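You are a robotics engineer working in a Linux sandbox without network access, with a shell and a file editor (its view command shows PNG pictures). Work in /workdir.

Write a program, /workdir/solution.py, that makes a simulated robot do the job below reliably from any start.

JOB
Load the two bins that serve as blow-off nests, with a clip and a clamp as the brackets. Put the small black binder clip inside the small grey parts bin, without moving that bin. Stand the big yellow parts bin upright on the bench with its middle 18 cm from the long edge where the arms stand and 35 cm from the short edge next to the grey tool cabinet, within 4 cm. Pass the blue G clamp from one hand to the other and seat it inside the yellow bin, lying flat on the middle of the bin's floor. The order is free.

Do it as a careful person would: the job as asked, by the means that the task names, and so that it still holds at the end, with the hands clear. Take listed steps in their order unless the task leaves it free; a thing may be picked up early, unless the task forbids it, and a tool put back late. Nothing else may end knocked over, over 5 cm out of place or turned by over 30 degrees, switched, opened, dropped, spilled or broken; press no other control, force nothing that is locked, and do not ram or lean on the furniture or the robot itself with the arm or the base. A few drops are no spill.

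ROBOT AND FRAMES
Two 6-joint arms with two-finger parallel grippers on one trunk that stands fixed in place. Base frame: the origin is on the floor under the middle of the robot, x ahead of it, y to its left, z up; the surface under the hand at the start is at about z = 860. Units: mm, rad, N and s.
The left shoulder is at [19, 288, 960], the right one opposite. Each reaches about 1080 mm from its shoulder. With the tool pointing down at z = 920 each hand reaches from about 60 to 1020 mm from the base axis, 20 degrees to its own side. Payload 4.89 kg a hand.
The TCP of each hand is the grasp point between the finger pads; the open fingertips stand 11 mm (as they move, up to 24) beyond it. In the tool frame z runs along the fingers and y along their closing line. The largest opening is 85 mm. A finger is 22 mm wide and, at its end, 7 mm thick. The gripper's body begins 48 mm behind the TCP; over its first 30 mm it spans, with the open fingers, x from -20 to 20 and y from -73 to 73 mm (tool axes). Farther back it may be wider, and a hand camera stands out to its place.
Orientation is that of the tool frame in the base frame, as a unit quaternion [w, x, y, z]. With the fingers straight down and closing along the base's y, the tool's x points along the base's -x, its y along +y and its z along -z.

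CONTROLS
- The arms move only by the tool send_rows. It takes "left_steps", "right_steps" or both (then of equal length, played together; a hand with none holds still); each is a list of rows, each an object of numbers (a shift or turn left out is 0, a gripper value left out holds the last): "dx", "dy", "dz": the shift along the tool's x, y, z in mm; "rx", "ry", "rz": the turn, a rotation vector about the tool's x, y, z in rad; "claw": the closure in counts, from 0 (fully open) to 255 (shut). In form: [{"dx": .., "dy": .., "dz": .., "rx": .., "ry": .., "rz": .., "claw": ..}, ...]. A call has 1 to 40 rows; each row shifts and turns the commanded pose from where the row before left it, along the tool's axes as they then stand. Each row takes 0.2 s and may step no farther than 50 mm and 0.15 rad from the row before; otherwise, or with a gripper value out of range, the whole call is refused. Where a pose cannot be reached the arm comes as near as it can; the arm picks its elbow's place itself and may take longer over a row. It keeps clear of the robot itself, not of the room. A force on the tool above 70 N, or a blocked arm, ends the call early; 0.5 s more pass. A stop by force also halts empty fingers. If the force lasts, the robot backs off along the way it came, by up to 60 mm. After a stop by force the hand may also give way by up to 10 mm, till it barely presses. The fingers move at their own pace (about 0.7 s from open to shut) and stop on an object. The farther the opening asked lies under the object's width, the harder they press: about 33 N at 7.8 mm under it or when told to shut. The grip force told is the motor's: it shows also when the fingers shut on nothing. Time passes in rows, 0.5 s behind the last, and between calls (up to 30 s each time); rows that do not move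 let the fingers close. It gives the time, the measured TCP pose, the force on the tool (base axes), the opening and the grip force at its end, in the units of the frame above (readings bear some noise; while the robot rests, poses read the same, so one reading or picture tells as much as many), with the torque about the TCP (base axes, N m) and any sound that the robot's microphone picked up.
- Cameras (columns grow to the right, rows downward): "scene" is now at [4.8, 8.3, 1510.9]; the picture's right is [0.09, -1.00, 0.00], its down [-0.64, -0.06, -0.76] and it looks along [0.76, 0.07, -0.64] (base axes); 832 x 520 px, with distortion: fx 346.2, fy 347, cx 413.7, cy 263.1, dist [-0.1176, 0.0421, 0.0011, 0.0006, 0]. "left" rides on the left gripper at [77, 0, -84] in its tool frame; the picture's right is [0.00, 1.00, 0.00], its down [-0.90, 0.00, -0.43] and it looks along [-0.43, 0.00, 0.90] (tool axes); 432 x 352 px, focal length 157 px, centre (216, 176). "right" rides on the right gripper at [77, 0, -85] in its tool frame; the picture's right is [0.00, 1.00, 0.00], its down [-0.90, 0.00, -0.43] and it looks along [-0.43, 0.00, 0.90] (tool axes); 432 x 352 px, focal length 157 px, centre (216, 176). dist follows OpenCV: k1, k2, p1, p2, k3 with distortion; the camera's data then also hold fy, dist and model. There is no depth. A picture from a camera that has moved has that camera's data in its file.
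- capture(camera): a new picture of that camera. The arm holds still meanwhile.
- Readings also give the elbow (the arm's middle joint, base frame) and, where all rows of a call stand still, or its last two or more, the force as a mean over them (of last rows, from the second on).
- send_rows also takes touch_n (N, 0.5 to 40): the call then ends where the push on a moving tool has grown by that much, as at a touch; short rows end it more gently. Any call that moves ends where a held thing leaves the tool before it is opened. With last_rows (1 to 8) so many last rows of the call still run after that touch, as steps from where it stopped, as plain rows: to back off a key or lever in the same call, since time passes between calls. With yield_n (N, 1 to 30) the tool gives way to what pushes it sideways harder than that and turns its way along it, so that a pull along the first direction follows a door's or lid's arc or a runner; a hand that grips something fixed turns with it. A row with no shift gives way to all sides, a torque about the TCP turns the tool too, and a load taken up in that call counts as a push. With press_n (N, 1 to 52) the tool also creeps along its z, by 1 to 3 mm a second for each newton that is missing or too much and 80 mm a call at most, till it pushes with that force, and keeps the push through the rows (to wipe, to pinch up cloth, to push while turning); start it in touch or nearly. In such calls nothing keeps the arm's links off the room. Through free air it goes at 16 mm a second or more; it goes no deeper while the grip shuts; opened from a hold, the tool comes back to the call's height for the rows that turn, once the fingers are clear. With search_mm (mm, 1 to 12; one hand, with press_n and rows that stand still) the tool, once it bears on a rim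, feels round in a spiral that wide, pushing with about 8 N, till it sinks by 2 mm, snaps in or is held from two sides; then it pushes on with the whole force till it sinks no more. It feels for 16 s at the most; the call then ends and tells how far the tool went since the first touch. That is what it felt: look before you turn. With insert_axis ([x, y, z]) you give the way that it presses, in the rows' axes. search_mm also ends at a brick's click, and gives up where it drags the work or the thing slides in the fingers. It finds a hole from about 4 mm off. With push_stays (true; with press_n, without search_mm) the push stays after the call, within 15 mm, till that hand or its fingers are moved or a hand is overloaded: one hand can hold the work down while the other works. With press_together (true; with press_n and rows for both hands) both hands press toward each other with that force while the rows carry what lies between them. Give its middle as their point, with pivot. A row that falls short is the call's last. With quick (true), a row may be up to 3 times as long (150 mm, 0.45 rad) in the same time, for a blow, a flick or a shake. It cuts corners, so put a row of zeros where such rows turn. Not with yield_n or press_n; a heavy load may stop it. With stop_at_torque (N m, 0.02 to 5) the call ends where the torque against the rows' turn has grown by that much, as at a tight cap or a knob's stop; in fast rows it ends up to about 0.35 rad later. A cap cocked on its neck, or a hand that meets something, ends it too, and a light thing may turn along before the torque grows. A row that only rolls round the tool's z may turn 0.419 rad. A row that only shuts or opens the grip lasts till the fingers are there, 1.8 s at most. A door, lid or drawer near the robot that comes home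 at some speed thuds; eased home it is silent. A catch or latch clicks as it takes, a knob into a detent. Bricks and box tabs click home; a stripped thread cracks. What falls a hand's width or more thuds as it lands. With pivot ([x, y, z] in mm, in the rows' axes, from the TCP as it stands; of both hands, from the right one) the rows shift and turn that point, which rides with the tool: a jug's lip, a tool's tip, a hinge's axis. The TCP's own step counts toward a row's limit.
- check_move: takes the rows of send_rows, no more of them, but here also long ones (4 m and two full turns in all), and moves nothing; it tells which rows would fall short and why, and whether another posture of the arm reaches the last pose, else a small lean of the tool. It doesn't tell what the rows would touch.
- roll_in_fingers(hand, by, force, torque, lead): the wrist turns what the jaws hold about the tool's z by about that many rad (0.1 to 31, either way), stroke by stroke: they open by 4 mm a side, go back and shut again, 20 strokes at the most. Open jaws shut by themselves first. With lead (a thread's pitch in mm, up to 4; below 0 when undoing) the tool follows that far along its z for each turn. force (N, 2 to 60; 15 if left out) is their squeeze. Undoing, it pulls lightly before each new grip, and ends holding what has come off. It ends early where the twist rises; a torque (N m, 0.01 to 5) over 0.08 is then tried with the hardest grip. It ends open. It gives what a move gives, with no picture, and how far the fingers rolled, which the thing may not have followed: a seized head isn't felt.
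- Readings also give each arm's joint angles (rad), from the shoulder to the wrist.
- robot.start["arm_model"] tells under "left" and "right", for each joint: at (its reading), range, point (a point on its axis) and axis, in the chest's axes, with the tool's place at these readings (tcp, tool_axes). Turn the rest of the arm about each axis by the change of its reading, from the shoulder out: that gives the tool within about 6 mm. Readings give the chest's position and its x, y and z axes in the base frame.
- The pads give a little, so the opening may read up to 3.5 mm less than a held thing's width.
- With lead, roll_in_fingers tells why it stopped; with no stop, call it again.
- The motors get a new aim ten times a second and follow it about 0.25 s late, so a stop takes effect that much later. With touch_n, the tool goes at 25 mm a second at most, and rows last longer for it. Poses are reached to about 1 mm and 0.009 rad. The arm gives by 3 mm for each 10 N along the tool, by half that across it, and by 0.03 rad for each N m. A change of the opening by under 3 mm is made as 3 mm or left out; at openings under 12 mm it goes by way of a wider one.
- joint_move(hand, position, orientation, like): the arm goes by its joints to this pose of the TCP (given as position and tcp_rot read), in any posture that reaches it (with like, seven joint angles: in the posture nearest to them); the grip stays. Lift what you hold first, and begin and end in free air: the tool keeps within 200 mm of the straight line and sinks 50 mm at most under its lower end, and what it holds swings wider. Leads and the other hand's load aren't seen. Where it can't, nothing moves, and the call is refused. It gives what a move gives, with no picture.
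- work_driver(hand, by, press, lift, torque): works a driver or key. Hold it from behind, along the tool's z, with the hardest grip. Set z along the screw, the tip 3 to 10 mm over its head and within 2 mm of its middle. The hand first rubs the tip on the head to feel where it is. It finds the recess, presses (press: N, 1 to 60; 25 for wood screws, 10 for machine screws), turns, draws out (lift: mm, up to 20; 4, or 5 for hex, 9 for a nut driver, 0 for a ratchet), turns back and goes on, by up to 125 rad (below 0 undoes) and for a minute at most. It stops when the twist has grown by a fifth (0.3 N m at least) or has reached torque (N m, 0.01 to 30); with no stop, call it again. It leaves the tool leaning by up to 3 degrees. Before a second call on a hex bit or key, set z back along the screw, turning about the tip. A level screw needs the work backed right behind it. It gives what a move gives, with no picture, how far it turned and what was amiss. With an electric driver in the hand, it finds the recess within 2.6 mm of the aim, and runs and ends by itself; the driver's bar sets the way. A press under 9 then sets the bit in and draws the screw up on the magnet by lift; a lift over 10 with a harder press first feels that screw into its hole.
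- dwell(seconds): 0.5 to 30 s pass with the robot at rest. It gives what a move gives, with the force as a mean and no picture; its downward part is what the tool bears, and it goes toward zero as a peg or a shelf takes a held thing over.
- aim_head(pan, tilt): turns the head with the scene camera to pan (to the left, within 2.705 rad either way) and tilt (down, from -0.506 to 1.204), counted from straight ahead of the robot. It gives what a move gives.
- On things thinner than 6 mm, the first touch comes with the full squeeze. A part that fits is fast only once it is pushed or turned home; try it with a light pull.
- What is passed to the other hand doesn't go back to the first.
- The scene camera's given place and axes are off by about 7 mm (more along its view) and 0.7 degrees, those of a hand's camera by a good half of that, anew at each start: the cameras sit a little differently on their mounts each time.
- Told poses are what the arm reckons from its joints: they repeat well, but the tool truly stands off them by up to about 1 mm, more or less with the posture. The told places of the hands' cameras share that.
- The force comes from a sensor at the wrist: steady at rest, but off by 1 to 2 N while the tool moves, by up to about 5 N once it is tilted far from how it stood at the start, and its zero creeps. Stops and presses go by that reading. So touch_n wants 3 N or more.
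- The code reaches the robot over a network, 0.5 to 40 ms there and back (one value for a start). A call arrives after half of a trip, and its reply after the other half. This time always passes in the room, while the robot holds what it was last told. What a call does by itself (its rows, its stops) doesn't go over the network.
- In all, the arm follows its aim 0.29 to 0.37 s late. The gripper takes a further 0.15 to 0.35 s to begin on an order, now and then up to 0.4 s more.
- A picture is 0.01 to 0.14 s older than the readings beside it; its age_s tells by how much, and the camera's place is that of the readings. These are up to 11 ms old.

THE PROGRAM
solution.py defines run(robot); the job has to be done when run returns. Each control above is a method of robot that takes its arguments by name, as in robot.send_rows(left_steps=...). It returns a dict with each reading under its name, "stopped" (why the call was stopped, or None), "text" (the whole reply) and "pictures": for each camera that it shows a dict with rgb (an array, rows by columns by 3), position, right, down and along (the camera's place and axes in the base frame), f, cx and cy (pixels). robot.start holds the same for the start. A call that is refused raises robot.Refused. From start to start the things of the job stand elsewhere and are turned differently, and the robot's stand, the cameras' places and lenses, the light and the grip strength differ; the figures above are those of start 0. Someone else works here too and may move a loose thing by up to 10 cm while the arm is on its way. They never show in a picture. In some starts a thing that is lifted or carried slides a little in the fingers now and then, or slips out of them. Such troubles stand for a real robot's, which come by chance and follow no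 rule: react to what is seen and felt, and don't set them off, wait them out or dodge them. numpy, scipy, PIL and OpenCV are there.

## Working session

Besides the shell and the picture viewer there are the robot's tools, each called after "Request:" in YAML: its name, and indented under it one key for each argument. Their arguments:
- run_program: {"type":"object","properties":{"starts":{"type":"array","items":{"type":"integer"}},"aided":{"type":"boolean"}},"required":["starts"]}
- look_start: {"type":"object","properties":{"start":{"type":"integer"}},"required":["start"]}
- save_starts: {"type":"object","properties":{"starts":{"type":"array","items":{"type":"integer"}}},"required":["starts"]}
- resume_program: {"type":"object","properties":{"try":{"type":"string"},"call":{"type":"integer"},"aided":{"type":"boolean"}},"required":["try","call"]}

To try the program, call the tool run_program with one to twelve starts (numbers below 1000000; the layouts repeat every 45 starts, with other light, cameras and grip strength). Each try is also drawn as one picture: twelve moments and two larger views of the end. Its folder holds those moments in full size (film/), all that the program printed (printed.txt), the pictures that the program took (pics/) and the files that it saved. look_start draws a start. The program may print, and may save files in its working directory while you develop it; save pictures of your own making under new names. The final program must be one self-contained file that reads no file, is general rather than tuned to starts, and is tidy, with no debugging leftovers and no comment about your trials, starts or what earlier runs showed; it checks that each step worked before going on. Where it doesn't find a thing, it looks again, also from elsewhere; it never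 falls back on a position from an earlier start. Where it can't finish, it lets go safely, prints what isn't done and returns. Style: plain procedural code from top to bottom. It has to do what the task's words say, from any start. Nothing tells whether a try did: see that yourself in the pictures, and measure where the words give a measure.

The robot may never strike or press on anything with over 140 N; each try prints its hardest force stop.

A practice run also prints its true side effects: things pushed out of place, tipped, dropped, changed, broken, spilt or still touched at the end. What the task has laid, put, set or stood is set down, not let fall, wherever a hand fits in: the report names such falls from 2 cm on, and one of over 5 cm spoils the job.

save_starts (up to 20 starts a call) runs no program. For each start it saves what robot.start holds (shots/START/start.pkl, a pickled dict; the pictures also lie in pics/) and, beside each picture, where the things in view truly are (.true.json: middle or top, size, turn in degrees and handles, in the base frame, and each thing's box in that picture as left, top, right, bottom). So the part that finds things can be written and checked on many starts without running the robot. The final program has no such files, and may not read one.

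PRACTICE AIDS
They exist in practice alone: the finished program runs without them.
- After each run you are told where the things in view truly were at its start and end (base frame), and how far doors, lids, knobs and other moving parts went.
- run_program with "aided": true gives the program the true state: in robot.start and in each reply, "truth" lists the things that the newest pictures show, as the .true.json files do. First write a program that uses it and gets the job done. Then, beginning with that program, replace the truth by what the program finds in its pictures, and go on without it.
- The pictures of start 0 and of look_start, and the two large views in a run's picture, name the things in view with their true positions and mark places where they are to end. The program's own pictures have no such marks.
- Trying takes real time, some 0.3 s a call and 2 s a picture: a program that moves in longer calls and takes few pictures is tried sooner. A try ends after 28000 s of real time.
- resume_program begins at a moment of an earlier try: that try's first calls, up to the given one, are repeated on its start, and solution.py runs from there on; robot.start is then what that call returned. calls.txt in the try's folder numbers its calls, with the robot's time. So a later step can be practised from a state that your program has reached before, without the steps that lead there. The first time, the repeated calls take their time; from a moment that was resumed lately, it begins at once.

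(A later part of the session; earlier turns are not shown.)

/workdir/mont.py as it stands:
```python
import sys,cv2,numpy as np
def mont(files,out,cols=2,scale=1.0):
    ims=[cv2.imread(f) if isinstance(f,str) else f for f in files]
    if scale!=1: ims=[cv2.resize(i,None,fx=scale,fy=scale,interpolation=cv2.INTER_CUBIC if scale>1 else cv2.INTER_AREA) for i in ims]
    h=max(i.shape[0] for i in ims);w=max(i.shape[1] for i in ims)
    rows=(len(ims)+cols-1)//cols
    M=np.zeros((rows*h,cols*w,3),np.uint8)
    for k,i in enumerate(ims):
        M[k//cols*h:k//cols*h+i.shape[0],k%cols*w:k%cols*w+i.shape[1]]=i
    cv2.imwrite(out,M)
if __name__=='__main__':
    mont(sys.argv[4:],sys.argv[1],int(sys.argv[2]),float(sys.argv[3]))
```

View /workdir/v/a.png

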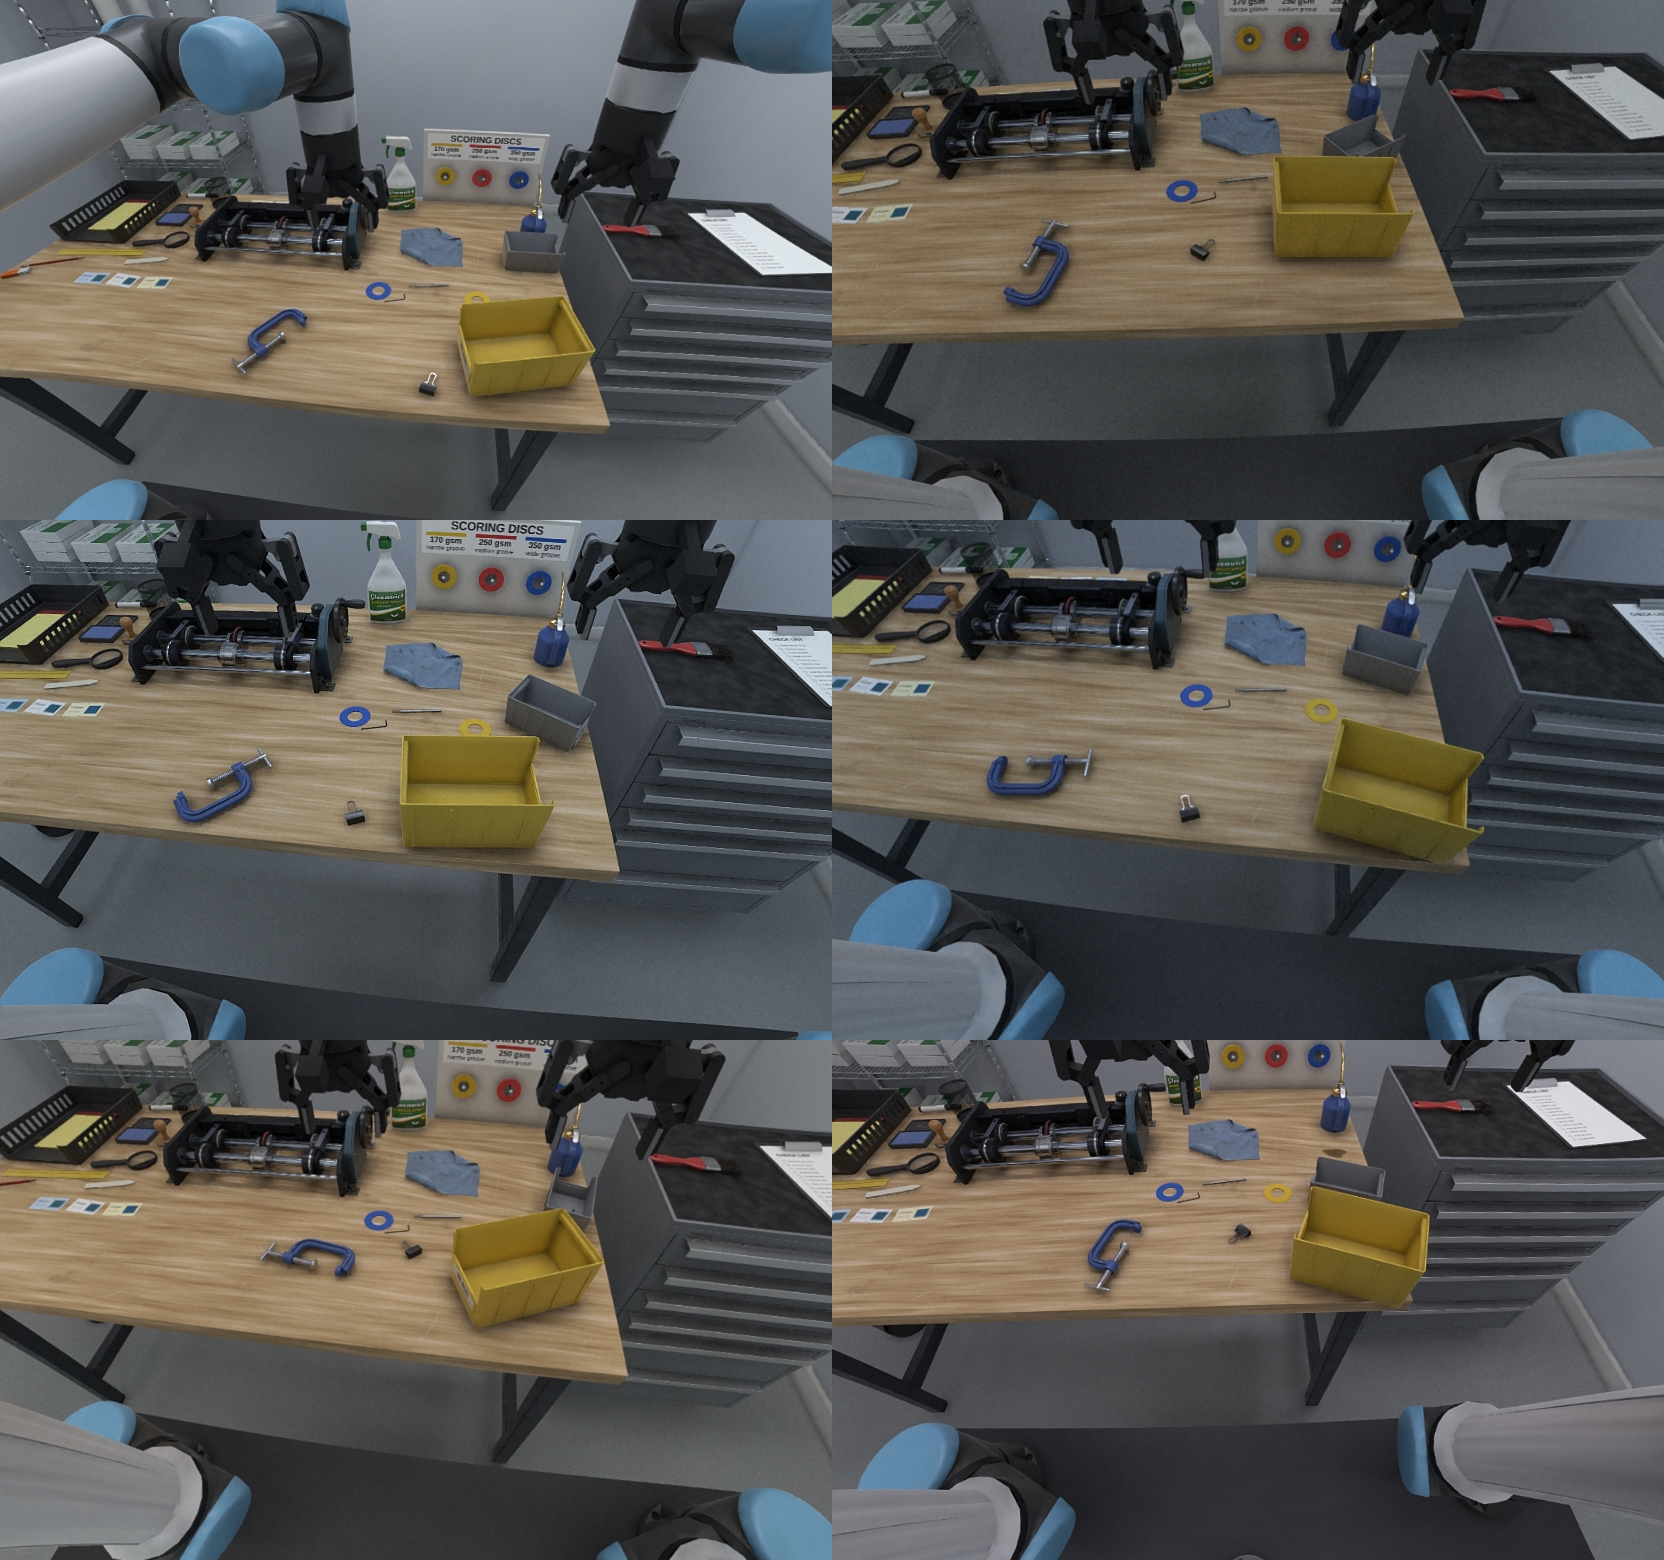

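View /workdir/v/b.png

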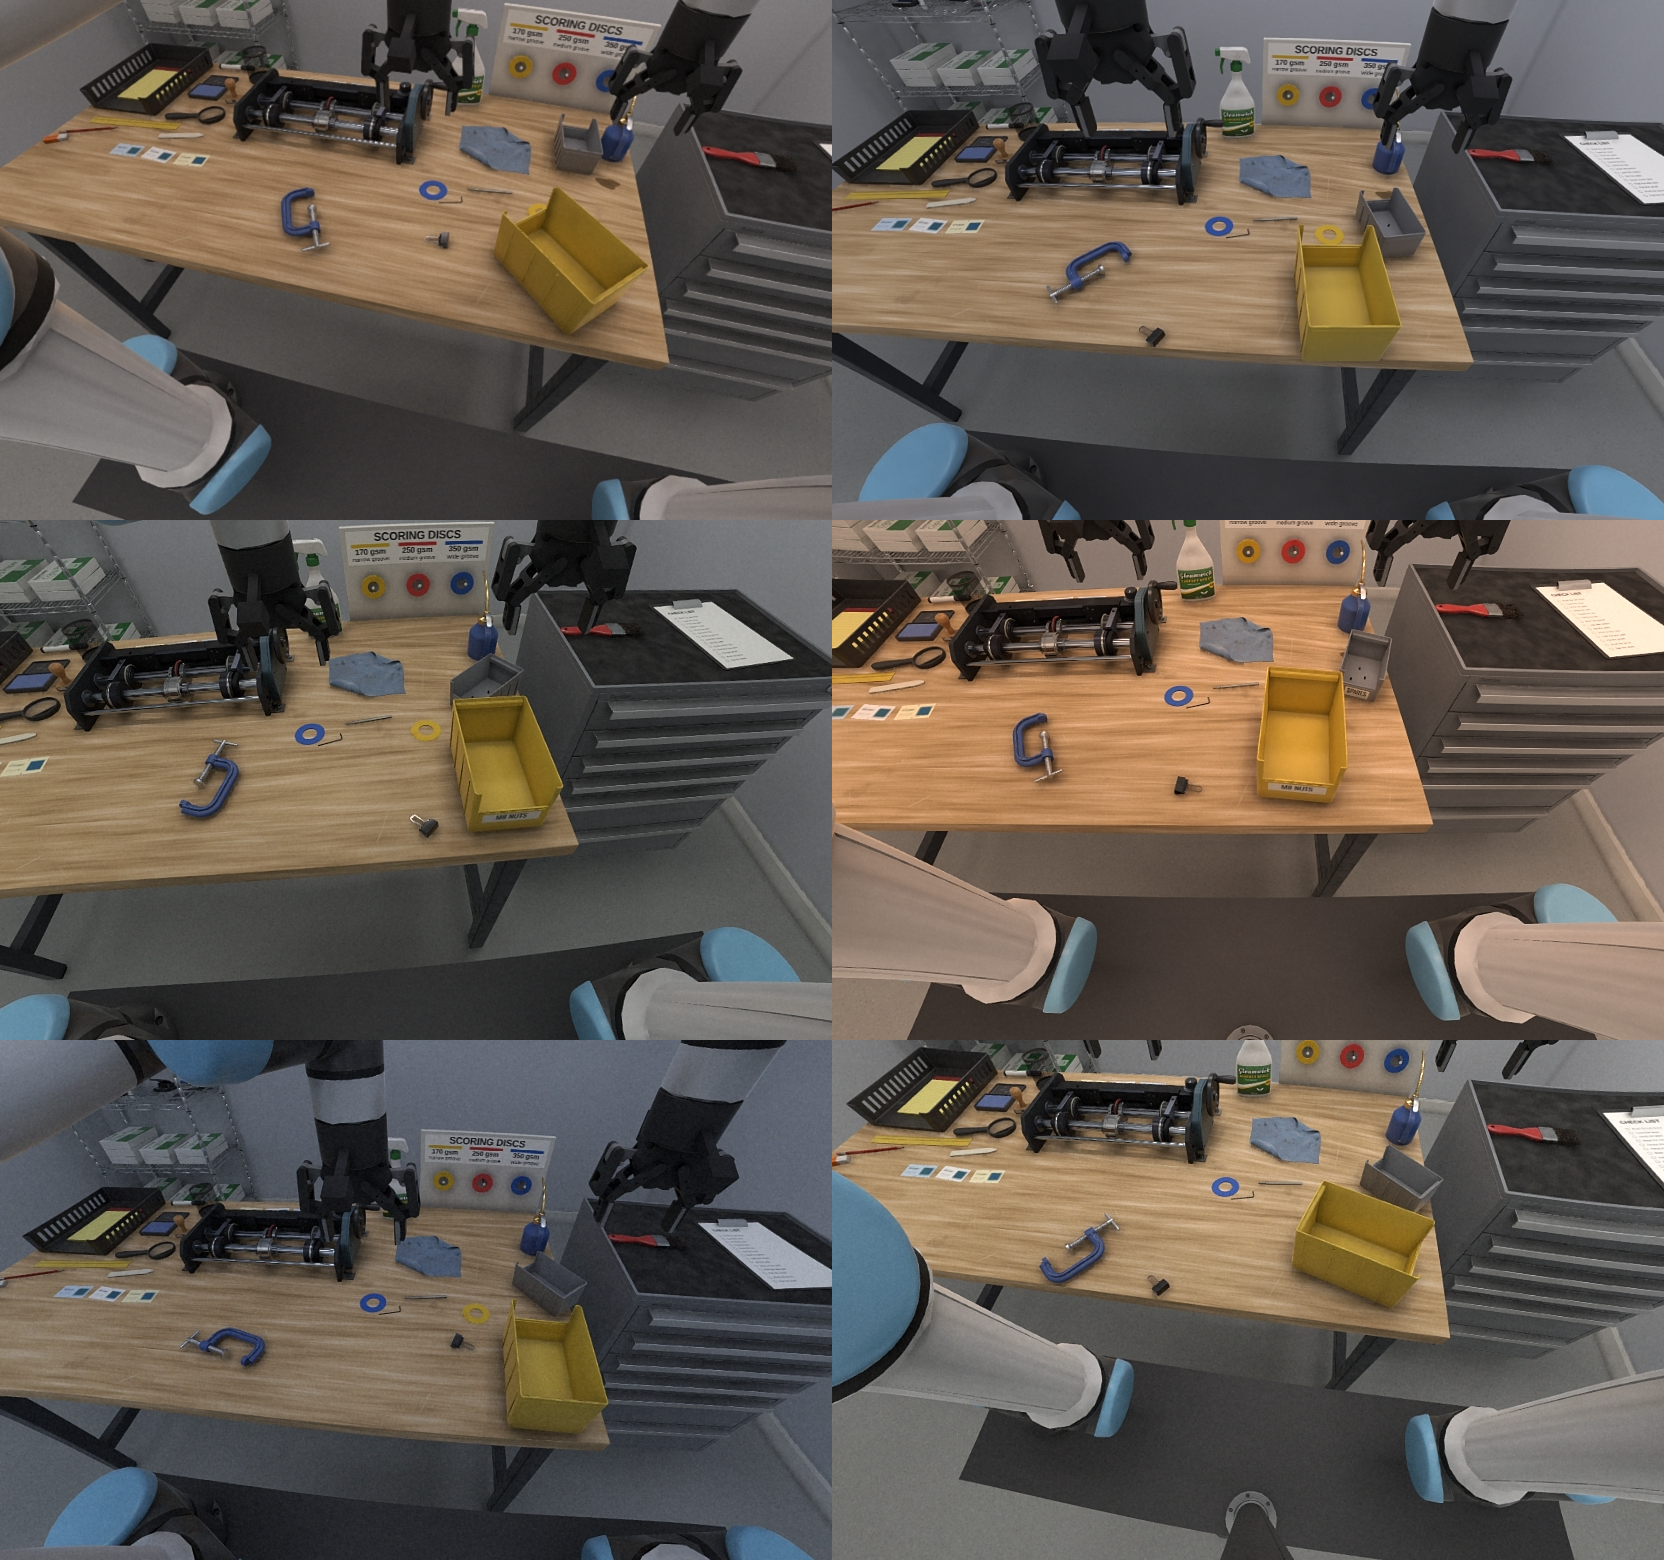

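```bash
cd /workdir; cat > base.py <<'E'
import numpy as np, cv2, pickle
from scipy.spatial.transform import Rotation as Rot
S={}
def pose(h):
    r=S['r']; q=r[h+'_tcp_rot']
    return np.array(r[h+'_position'],float), Rot.from_quat([q[1],q[2],q[3],q[0]]).as_matrix()
def down(yaw):
    return Rot.from_euler('z',yaw).as_matrix()@np.diag([-1.,1,-1])
def rows_to(p0,R0,p1,R1,n):
    rv=Rot.from_matrix(R0.T@R1).as_rotvec()/n
    out=[];R=R0
    for i in range(n):
        d=R.T@(p1-p0)/n
        out.append(dict(dx=d[0],dy=d[1],dz=d[2],rx=rv[0],ry=rv[1],rz=rv[2]))
        R=R@Rot.from_rotvec(rv).as_matrix()
    return [{k:float(v) for k,v in r.items()} for r in out]
def move(robot,step=40,claw=None,touch=None,**t):
    n=1;P={}
    for h,(p,R) in t.items():
        p0,R0=pose(h); p=np.array(p,float); P[h]=(p0,R0,p,R)
        n=max(n,int(np.ceil(np.linalg.norm(p-p0)/step)),int(np.ceil(Rot.from_matrix(R0.T@R).magnitude()/0.13)))
    kw={h+'_steps':rows_to(*P[h],n) for h in P}
    if claw is not None:
        for k in kw: kw[k][0]['claw']=claw
    if touch: kw['touch_n']=touch
    S['r']=robot.send_rows(**kw)
    for h in P:
        p,R=pose(h); print('move',h,np.round(P[h][2]),'err',np.round(p-P[h][2],1),round(Rot.from_matrix(R.T@P[h][3]).magnitude(),4),S['r']['stopped'],S['r'][h+'_wrist_force'],list(S['r'].get('pictures',{})))
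    return S['r']
def grip(robot,h,c):
    S['r']=robot.send_rows(**{h+'_steps':[{'claw':c},{},{}]})
    print('grip',h,c,S['r'][h+'_gripper_width'],S['r'][h+'_gripper_force'],S['r'][h+'_wrist_force'],S['r'][h+'_wrist_torque'])
def cap(robot,c,name):
    r=robot.capture(camera=c); S['r']={**S['r'],**r}
    pickle.dump(r,open(name+'.pkl','wb'))
    return r
E
cat base.py > solution.py; cat >> solution.py <<'E'
def run(robot):
    S['r']=robot.start
    T=robot.start['truth']
    print(T if not isinstance(T,dict) else T.keys())
    r=move(robot,left=([476,394,1000],down(np.radians(-35))),right=([466,-171,1100],down(np.radians(-79))))
    print(r['text'])
    r=cap(robot,'left','clampA'); print(r['text']); cap(robot,'right','binA')
    move(robot,left=([476,394,930],down(np.radians(-35))),right=([466,-171,1040],down(np.radians(11))))
    cap(robot,'left','clampB'); cap(robot,'right','binB')
    move(robot,left=([476,394,930],down(np.radians(55))),right=([466,-171,1040],down(np.radians(101))))
    cap(robot,'left','clampC'); cap(robot,'right','binC')
    move(robot,left=([450,200,1100],down(0)),right=([466,-171,1100],down(0)))
    move(robot,left=([398,11+40,1000],down(0)),right=([825,-263,1020],down(0)))
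    move(robot,left=([398,11,910],down(np.radians(-15))))
    cap(robot,'left','clipA'); cap(robot,'right','greyA')
    move(robot,left=([398,11,1050],down(0)),right=([825,-263,1000],down(np.radians(90))))
    cap(robot,'right','greyB')
    move(robot,left=([350,130,1250],down(0)),right=([500,-250,1200],down(np.radians(90))))
    move(robot,left=([300,130,1300],down(0)),right=([300,-130,1300],down(np.radians(90))))
    S['r']=robot.aim_head(pan=0,tilt=0.55)
    cap(robot,'scene','handsA')
    grip(robot,'left',255);grip(robot,'right',255)
    cap(robot,'scene','handsB')
    for c in (230,200,170,150,100,50,0): grip(robot,'left',c)
E
```

```text
(no output)
```

Request:
run_program:
  starts: [0]
  aided: true

```text
start 0: the program ran to its end; ended at 42 s after 30 calls; force stops 0; side effects: none; picture: runs/003_start0/film.png
truly, at the start (base frame, mm): binder clip middle [398.0, 11.0, 868.0], turned -105.0 degrees; parts bin middle [825.0, -263.0, 897.0], turned 0.0 degrees; parts bin middle [466.0, -171.0, 922.0], turned -169.0 degrees; workbench front strip top [460.0, 500.0, 860.0], turned -90.0 degrees; g clamp middle [476.0, 394.0, 873.0], turned -35.0 degrees; small hex key middle [642.0, 119.0, 861.0], turned -75.0 degrees; blue disc right wing middle [645.0, 148.0, 861.0], turned to -0.0 degrees (shut 0.0, open 50.0); blue scoring disc middle [651.0, 181.0, 861.0], turned -50.0 degrees; blue disc right tip middle [669.0, 140.0, 861.0], turned to -0.0 degrees (shut 0.0, open 50.0); blue disc left wing middle [685.0, 181.0, 861.0], turned to -0.0 degrees (shut 0.0, open 50.0); blue disc left tip middle [689.0, 156.0, 861.0], turned to -0.0 degrees (shut 0.0, open 50.0)
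truly, at the end (base frame, mm): binder clip middle [398.0, 11.0, 868.0], turned -105.0 degrees; parts bin middle [825.0, -263.0, 897.0], turned 0.0 degrees; parts bin middle [466.0, -171.0, 922.0], turned -169.0 degrees; workbench front strip top [460.0, 500.0, 860.0], turned -90.0 degrees; g clamp middle [550.0, 416.0, 873.0], turned -37.0 degrees
truly, parts that move: blue disc right wing turns from 0 (shut) to 50 (open) degrees: -0 at the start, -0 to -0 on the way, -0 at the end; blue disc right tip turns from 0 (shut) to 50 (open) degrees: -0 at the start, -0 to -0 on the way, -0 at the end; blue disc left wing turns from 0 (shut) to 50 (open) degrees: -0 at the start, -0 to -0 on the way, -0 at the end; blue disc left tip turns from 0 (shut) to 50 (open) degrees: -0 at the start, -0 to -0 on the way, -0 at the end; yellow disc left wing turns from 0 (shut) to 50 (open) degrees: -0 at the start, -0 to -0 on the way, -0 at the end; yellow disc left tip turns from 0 (shut) to 50 (open) degrees: -0 at the start, -0 to -0 on the way, -0 at the end; yellow disc right tip turns from 0 (shut) to 50 (open) degrees: -0 at the start, -0 to -0 on the way, -0 at the end; yellow disc right wing turns from 0 (shut) to 50 (open) degrees: -0 at the start, -0 to -0 on the way, -0 at the end
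_force: 0.0
left_joint angles: [-0.267, -0.171, 0.0, 2.098, 1.925, 1.569, -0.874]
left_elbow: [-7.9, 394.1, 1378.9]
right_position: [465.3, -171.3, 1100.7]
right_tcp_rot: [0.002, 0.636, 0.772, 0.0]
right_wrist_force: [0.0, -0.7, 1.1]
right_wrist_torque: [0.1, 0.02, 0.0]
right_gripper_width: 85.3
right_gripper_force: 0.0
right_joint angles: [0.267, -0.079, 0.0, 1.756, 1.679, 1.574, 1.646]
right_elbow: [25.9, -422.2, 1384.0]
left joints allow a turn about the tool's z of: [2.094, -3.84]
right joints allow a turn about the tool's z of: [1.396, -4.712]
chest position: [-0.2, -0.0, 960.1]
chest axes: [[1.0, 0.0001, 0.0004], [-0.0001, 1.0, 0.0001], [-0.0004, -0.0001, 1.0]]
head pan, tilt: [0.091, 0.7]
taken
move left [476. 394. 930.] err [-0.2  0.2 -0.8] 0.0056 None [0.0, 0.9, 0.5] []
move right [ 466. -171. 1040.] err [ 0.1 -0.1 -0.5] 0.0051 None [-0.4, 0.2, 0.6] []
move left [476. 394. 930.] err [-0.2  0.4 -0.2] 0.0061 None [0.0, 0.1, 0.4] []
move right [ 466. -171. 1040.] err [ 0.2 -0.1 -0.8] 0.004 None [-0.3, -0.4, 0.7] []
move left [ 450.  200. 1100.] err [-1.1  0.2  1.1] 0.002 None [0.0, 0.4, 0.4] []
move right [ 466. -171. 1100.] err [ 0.3  0.2 -0.1] 0.006 None [-0.1, -0.1, 0.1] []
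move left [ 398.   51. 1000.] err [-0.6 -0.2  0.3] 0.0028 None [-0.3, 1.0, 0.7] []
move right [ 825. -263. 1020.] err [ 0.1 -0.5 -1.2] 0.0066 None [-0.2, 0.1, 0.2] []
move left [398.  11. 910.] err [ 0.   0.  -0.6] 0.0067 None [-0.3, 0.3, 0.5] []
move left [ 398.   11. 1050.] err [-0.3  0.8  0.1] 0.0075 None [-0.7, 0.2, 0.4] []
move right [ 825. -263. 1000.] err [ 0.  -0.1 -0.6] 0.0084 None [0.4, -0.1, 0.2] []
move left [ 350.  130. 1250.] err [ 1.6 -1.   0.3] 0.0028 None [-0.5, 0.9, 0.4] []
move right [ 500. -250. 1200.] err [-0.8  0.8 -2.1] 0.01 None [-0.2, -0.2, 0.3] []
move left [ 300.  130. 1300.] err [-0.6 -0.2  0.5] 0.0035 None [-0.2, 0.4, 0.2] []
move right [ 300. -130. 1300.] err [-0.1  0.9  1. ] 0.0101 None [0.2, -0.1, 0.0] []
grip left 255 0.0 25.0 [-0.2, 0.6, 0.3] [-0.09, -0.04, -0.01]
grip right 255 0.0 26.8 [0.1, 0.1, 0.0] [-0.02, 0.03, 0.01]
grip left 230 8.1 0.1 [-0.4, 0.6, 0.1] [-0.1, -0.07, -0.01]
grip left 200 18.0 0.0 [-0.4, 0.8, -0.1] [-0.11, -0.07, -0.01]
grip left 170 28.1 0.1 [-0.4, 0.5, 0.3] [-0.07, -0.06, -0.02]
grip left 150 34.8 0.1 [-0.3, 0.4, 0.1] [-0.05, -0.05, -0.01]
grip left 100 51.9 0.0 [-0.5, 0.6, 0.0] [-0.09, -0.08, -0.02]
grip left 50 68.7 0.2 [-0.4, 1.0, 0.1] [-0.15, -0.06, -0.01]
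grip left 0 84.7 0.0 [-0.5, 0.7, 0.0] [-0.1, -0.08, -0.01]
```

```bash
cd /workdir; ls runs/003_start0 runs/003_start0/pics; head -60 runs/003_start0/printed.txt | cut -c1-400; cat runs/003_start0/calls.txt | cut -c1-200 | head
```

```text
runs/003_start0:
binA.pkl
binB.pkl
binC.pkl
calls.txt
clampA.pkl
clampB.pkl
clampC.pkl
clipA.pkl
film
film.png
greyA.pkl
greyB.pkl
handsA.pkl
handsB.pkl
pics
printed.txt
solution.py

runs/003_start0/pics:
000_left.json
000_left.png
000_right.json
000_right.png
000_scene.json
000_scene.png
002_left.json
002_left.png
003_right.json
003_right.png
006_left.json
006_left.png
007_right.json
007_right.png
009_left.json
009_left.png
010_right.json
010_right.png
015_left.json
015_left.png
016_right.json
016_right.png
019_right.json
019_right.png
024_scene.json
024_scene.png
027_scene.json
027_scene.png
[{'name': 'binder clip', 'centre': [398.0, 11.0, 868.0], 'size': [32.0, 53.0, 17.0], 'yaw': -105.0, 'tilt': 0, 'foot_top_z': [860.0, 877.0]}, {'name': 'parts bin', 'centre': [825.0, -263.0, 897.0], 'size': [100.0, 160.0, 75.0], 'yaw': 0.0, 'tilt': 0, 'foot_top_z': [860.0, 935.0], 'handles': [[825.0, -340.0, 897.0]]}, {'name': 'parts bin', 'centre': [466.0, -171.0, 922.0], 'size': [150.0, 235.0, 12
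move left [ 476.  394. 1000.] err [-0.4  0.3 -0.4] 0.0053 None [-1.0, 0.3, 0.6] []
move right [ 466. -171. 1100.] err [-0.7 -0.3  0.7] 0.004 None [0.0, -0.7, 1.1] []
time: 2.9
left_position: [475.6, 394.3, 999.6]
left_tcp_rot: [0.0, 0.299, 0.954, -0.002]
left_wrist_force: [-1.0, 0.3, 0.6]
left_wrist_torque: [-0.05, -0.13, 0.0]
left_gripper_width: 85.3
left_gripper_force: 0.0
left_joint angles: [-0.267, -0.171, 0.0, 2.098, 1.925, 1.569, -0.874]
left_elbow: [-7.9, 394.1, 1378.9]
right_position: [465.3, -171.3, 1100.7]
right_tcp_rot: [0.002, 0.636, 0.772, 0.0]
right_wrist_force: [0.0, -0.7, 1.1]
right_wrist_torque: [0.1, 0.02, 0.0]
right_gripper_width: 85.3
right_gripper_force: 0.0
right_joint angles: [0.267, -0.079, 0.0, 1.756, 1.679, 1.574, 1.646]
right_elbow: [25.9, -422.2, 1384.0]
left joints allow a turn about the tool's z of: [2.094, -3.84]
right joints allow a turn about the tool's z of: [1.396, -4.712]
chest position: [-0.2, -0.0, 960.1]
chest axes: [[1.0, 0.0001, 0.0004], [-0.0001, 1.0, 0.0001], [-0.0004, -0.0001, 1.0]]
head pan, tilt: [0.091, 0.7]
taken
move left [476. 394. 930.] err [-0.2  0.2 -0.8] 0.0056 None [0.0, 0.9, 0.5] []
move right [ 466. -171. 1040.] err [ 0.1 -0.1 -0.5] 0.0051 None [-0.4, 0.2, 0.6] []
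move left [476. 394. 930.] err [-0.2  0.4 -0.2] 0.0061 None [0.0, 0.1, 0.4] []
move right [ 466. -171. 1040.] err [ 0.2 -0.1 -0.8] 0.004 None [-0.3, -0.4, 0.7] []
move left [ 450.  200. 1100.] err [-1.1  0.2  1.1] 0.002 None [0.0, 0.4, 0.4] []
move right [ 466. -171. 1100.] err [ 0.3  0.2 -0.1] 0.006 None [-0.1, -0.1, 0.1] []
move left [ 398.   51. 1000.] err [-0.6 -0.2  0.3] 0.0028 None [-0.3, 1.0, 0.7] []
move right [ 825. -263. 1020.] err [ 0.1 -0.5 -1.2] 0.0066 None [-0.2, 0.1, 0.2] []
move left [398.  11. 910.] err [ 0.   0.  -0.6] 0.0067 None [-0.3, 0.3, 0.5] []
move left [ 398.   11. 1050.] err [-0.3  0.8  0.1] 0.0075 None [-0.7, 0.2, 0.4] []
move right [ 825. -263. 1000.] err [ 0.  -0.1 -0.6] 0.0084 None [0.4, -0.1, 0.2] []
move left [ 350.  130. 1250.] err [ 1.6 -1.   0.3] 0.0028 None [-0.5, 0.9, 0.4] []
move right [ 500. -250. 1200.] err [-0.8  0.8 -2.1] 0.01 None [-0.2, -0.2, 0.3] []
move left [ 300.  130. 1300.] err [-0.6 -0.2  0.5] 0.0035 None [-0.2, 0.4, 0.2] []
move right [ 300. -130. 1300.] err [-0.1  0.9  1. ] 0.0101 None [0.2, -0.1, 0.0] []
grip left 255 0.0 25.0 [-0.2, 0.6, 0.3] [-0.09, -0.04, -0.01]
grip right 255 0.0 26.8 [0.1, 0.1, 0.0] [-0.02, 0.03, 0.01]
grip left 230 8.1 0.1 [-0.4, 0.6, 0.1] [-0.1, -0.07, -0.01]
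grip left 200 18.0 0.0 [-0.4, 0.8, -0.1] [-0.11, -0.07, -0.01]
grip left 170 28.1 0.1 [-0.4, 0.5, 0.3] [-0.07, -0.06, -0.02]
grip left 150 34.8 0.1 [-0.3, 0.4, 0.1] [-0.05, -0.05, -0.01]
grip left 100 51.9 0.0 [-0.5, 0.6, 0.0] [-0.09, -0.08, -0.02]
grip left 50 68.7 0.2 [-0.4, 1.0, 0.1] [-0.15, -0.06, -0.01]
grip left 0 84.7 0.0 [-0.5, 0.7, 0.0] [-0.1, -0.08, -0.01]
1 2.9 s send_rows
2 2.9 s capture
3 2.9 s capture
4 6.2 s send_rows
5 6.2 s capture
6 6.2 s capture
7 9.5 s send_rows
8 9.5 s capture
9 9.6 s capture
10 13.0 s send_rows
```

View /workdir/runs/003_start0/film.png

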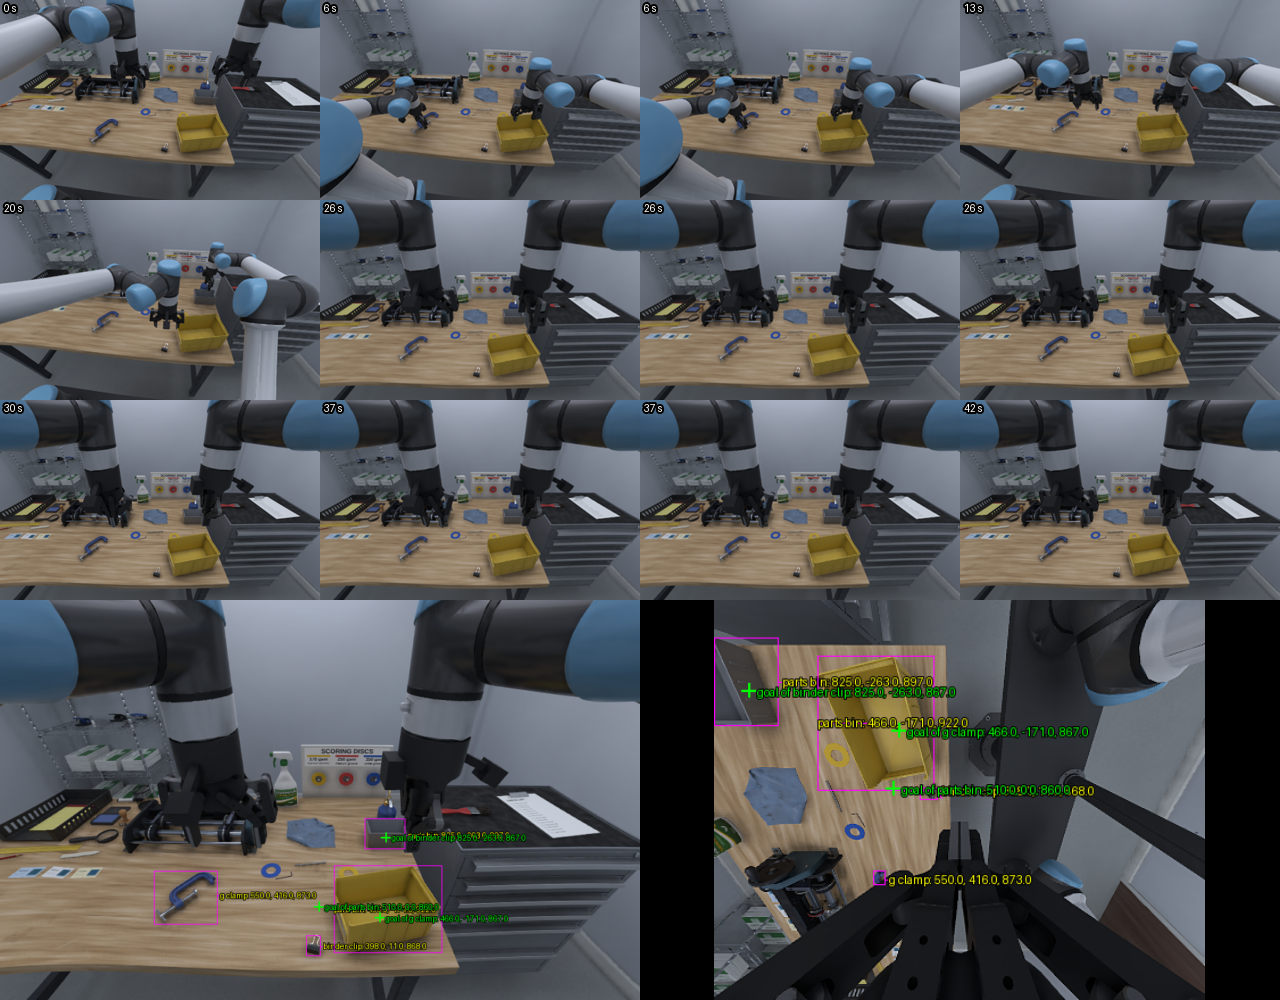

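```bash
cd /workdir; P=runs/003_start0/pics; python3 mont.py v/a.png 3 1.5 $P/{002_left,006_left,009_left,003_right,007_right,010_right,015_left,016_right,019_right}.png; python3 -c "
import cv2
a=cv2.imread('$P/024_scene.png')[150:400,180:680];b=cv2.imread('$P/027_scene.png')[150:400,180:680]
import numpy as np
M=np.vstack([a,b]); M=(255*(M/255.)**0.55).astype('uint8')
cv2.imwrite('v/b.png',cv2.resize(M,None,fx=3,fy=3,interpolation=cv2.INTER_CUBIC))"
```

```text
(no output)
```

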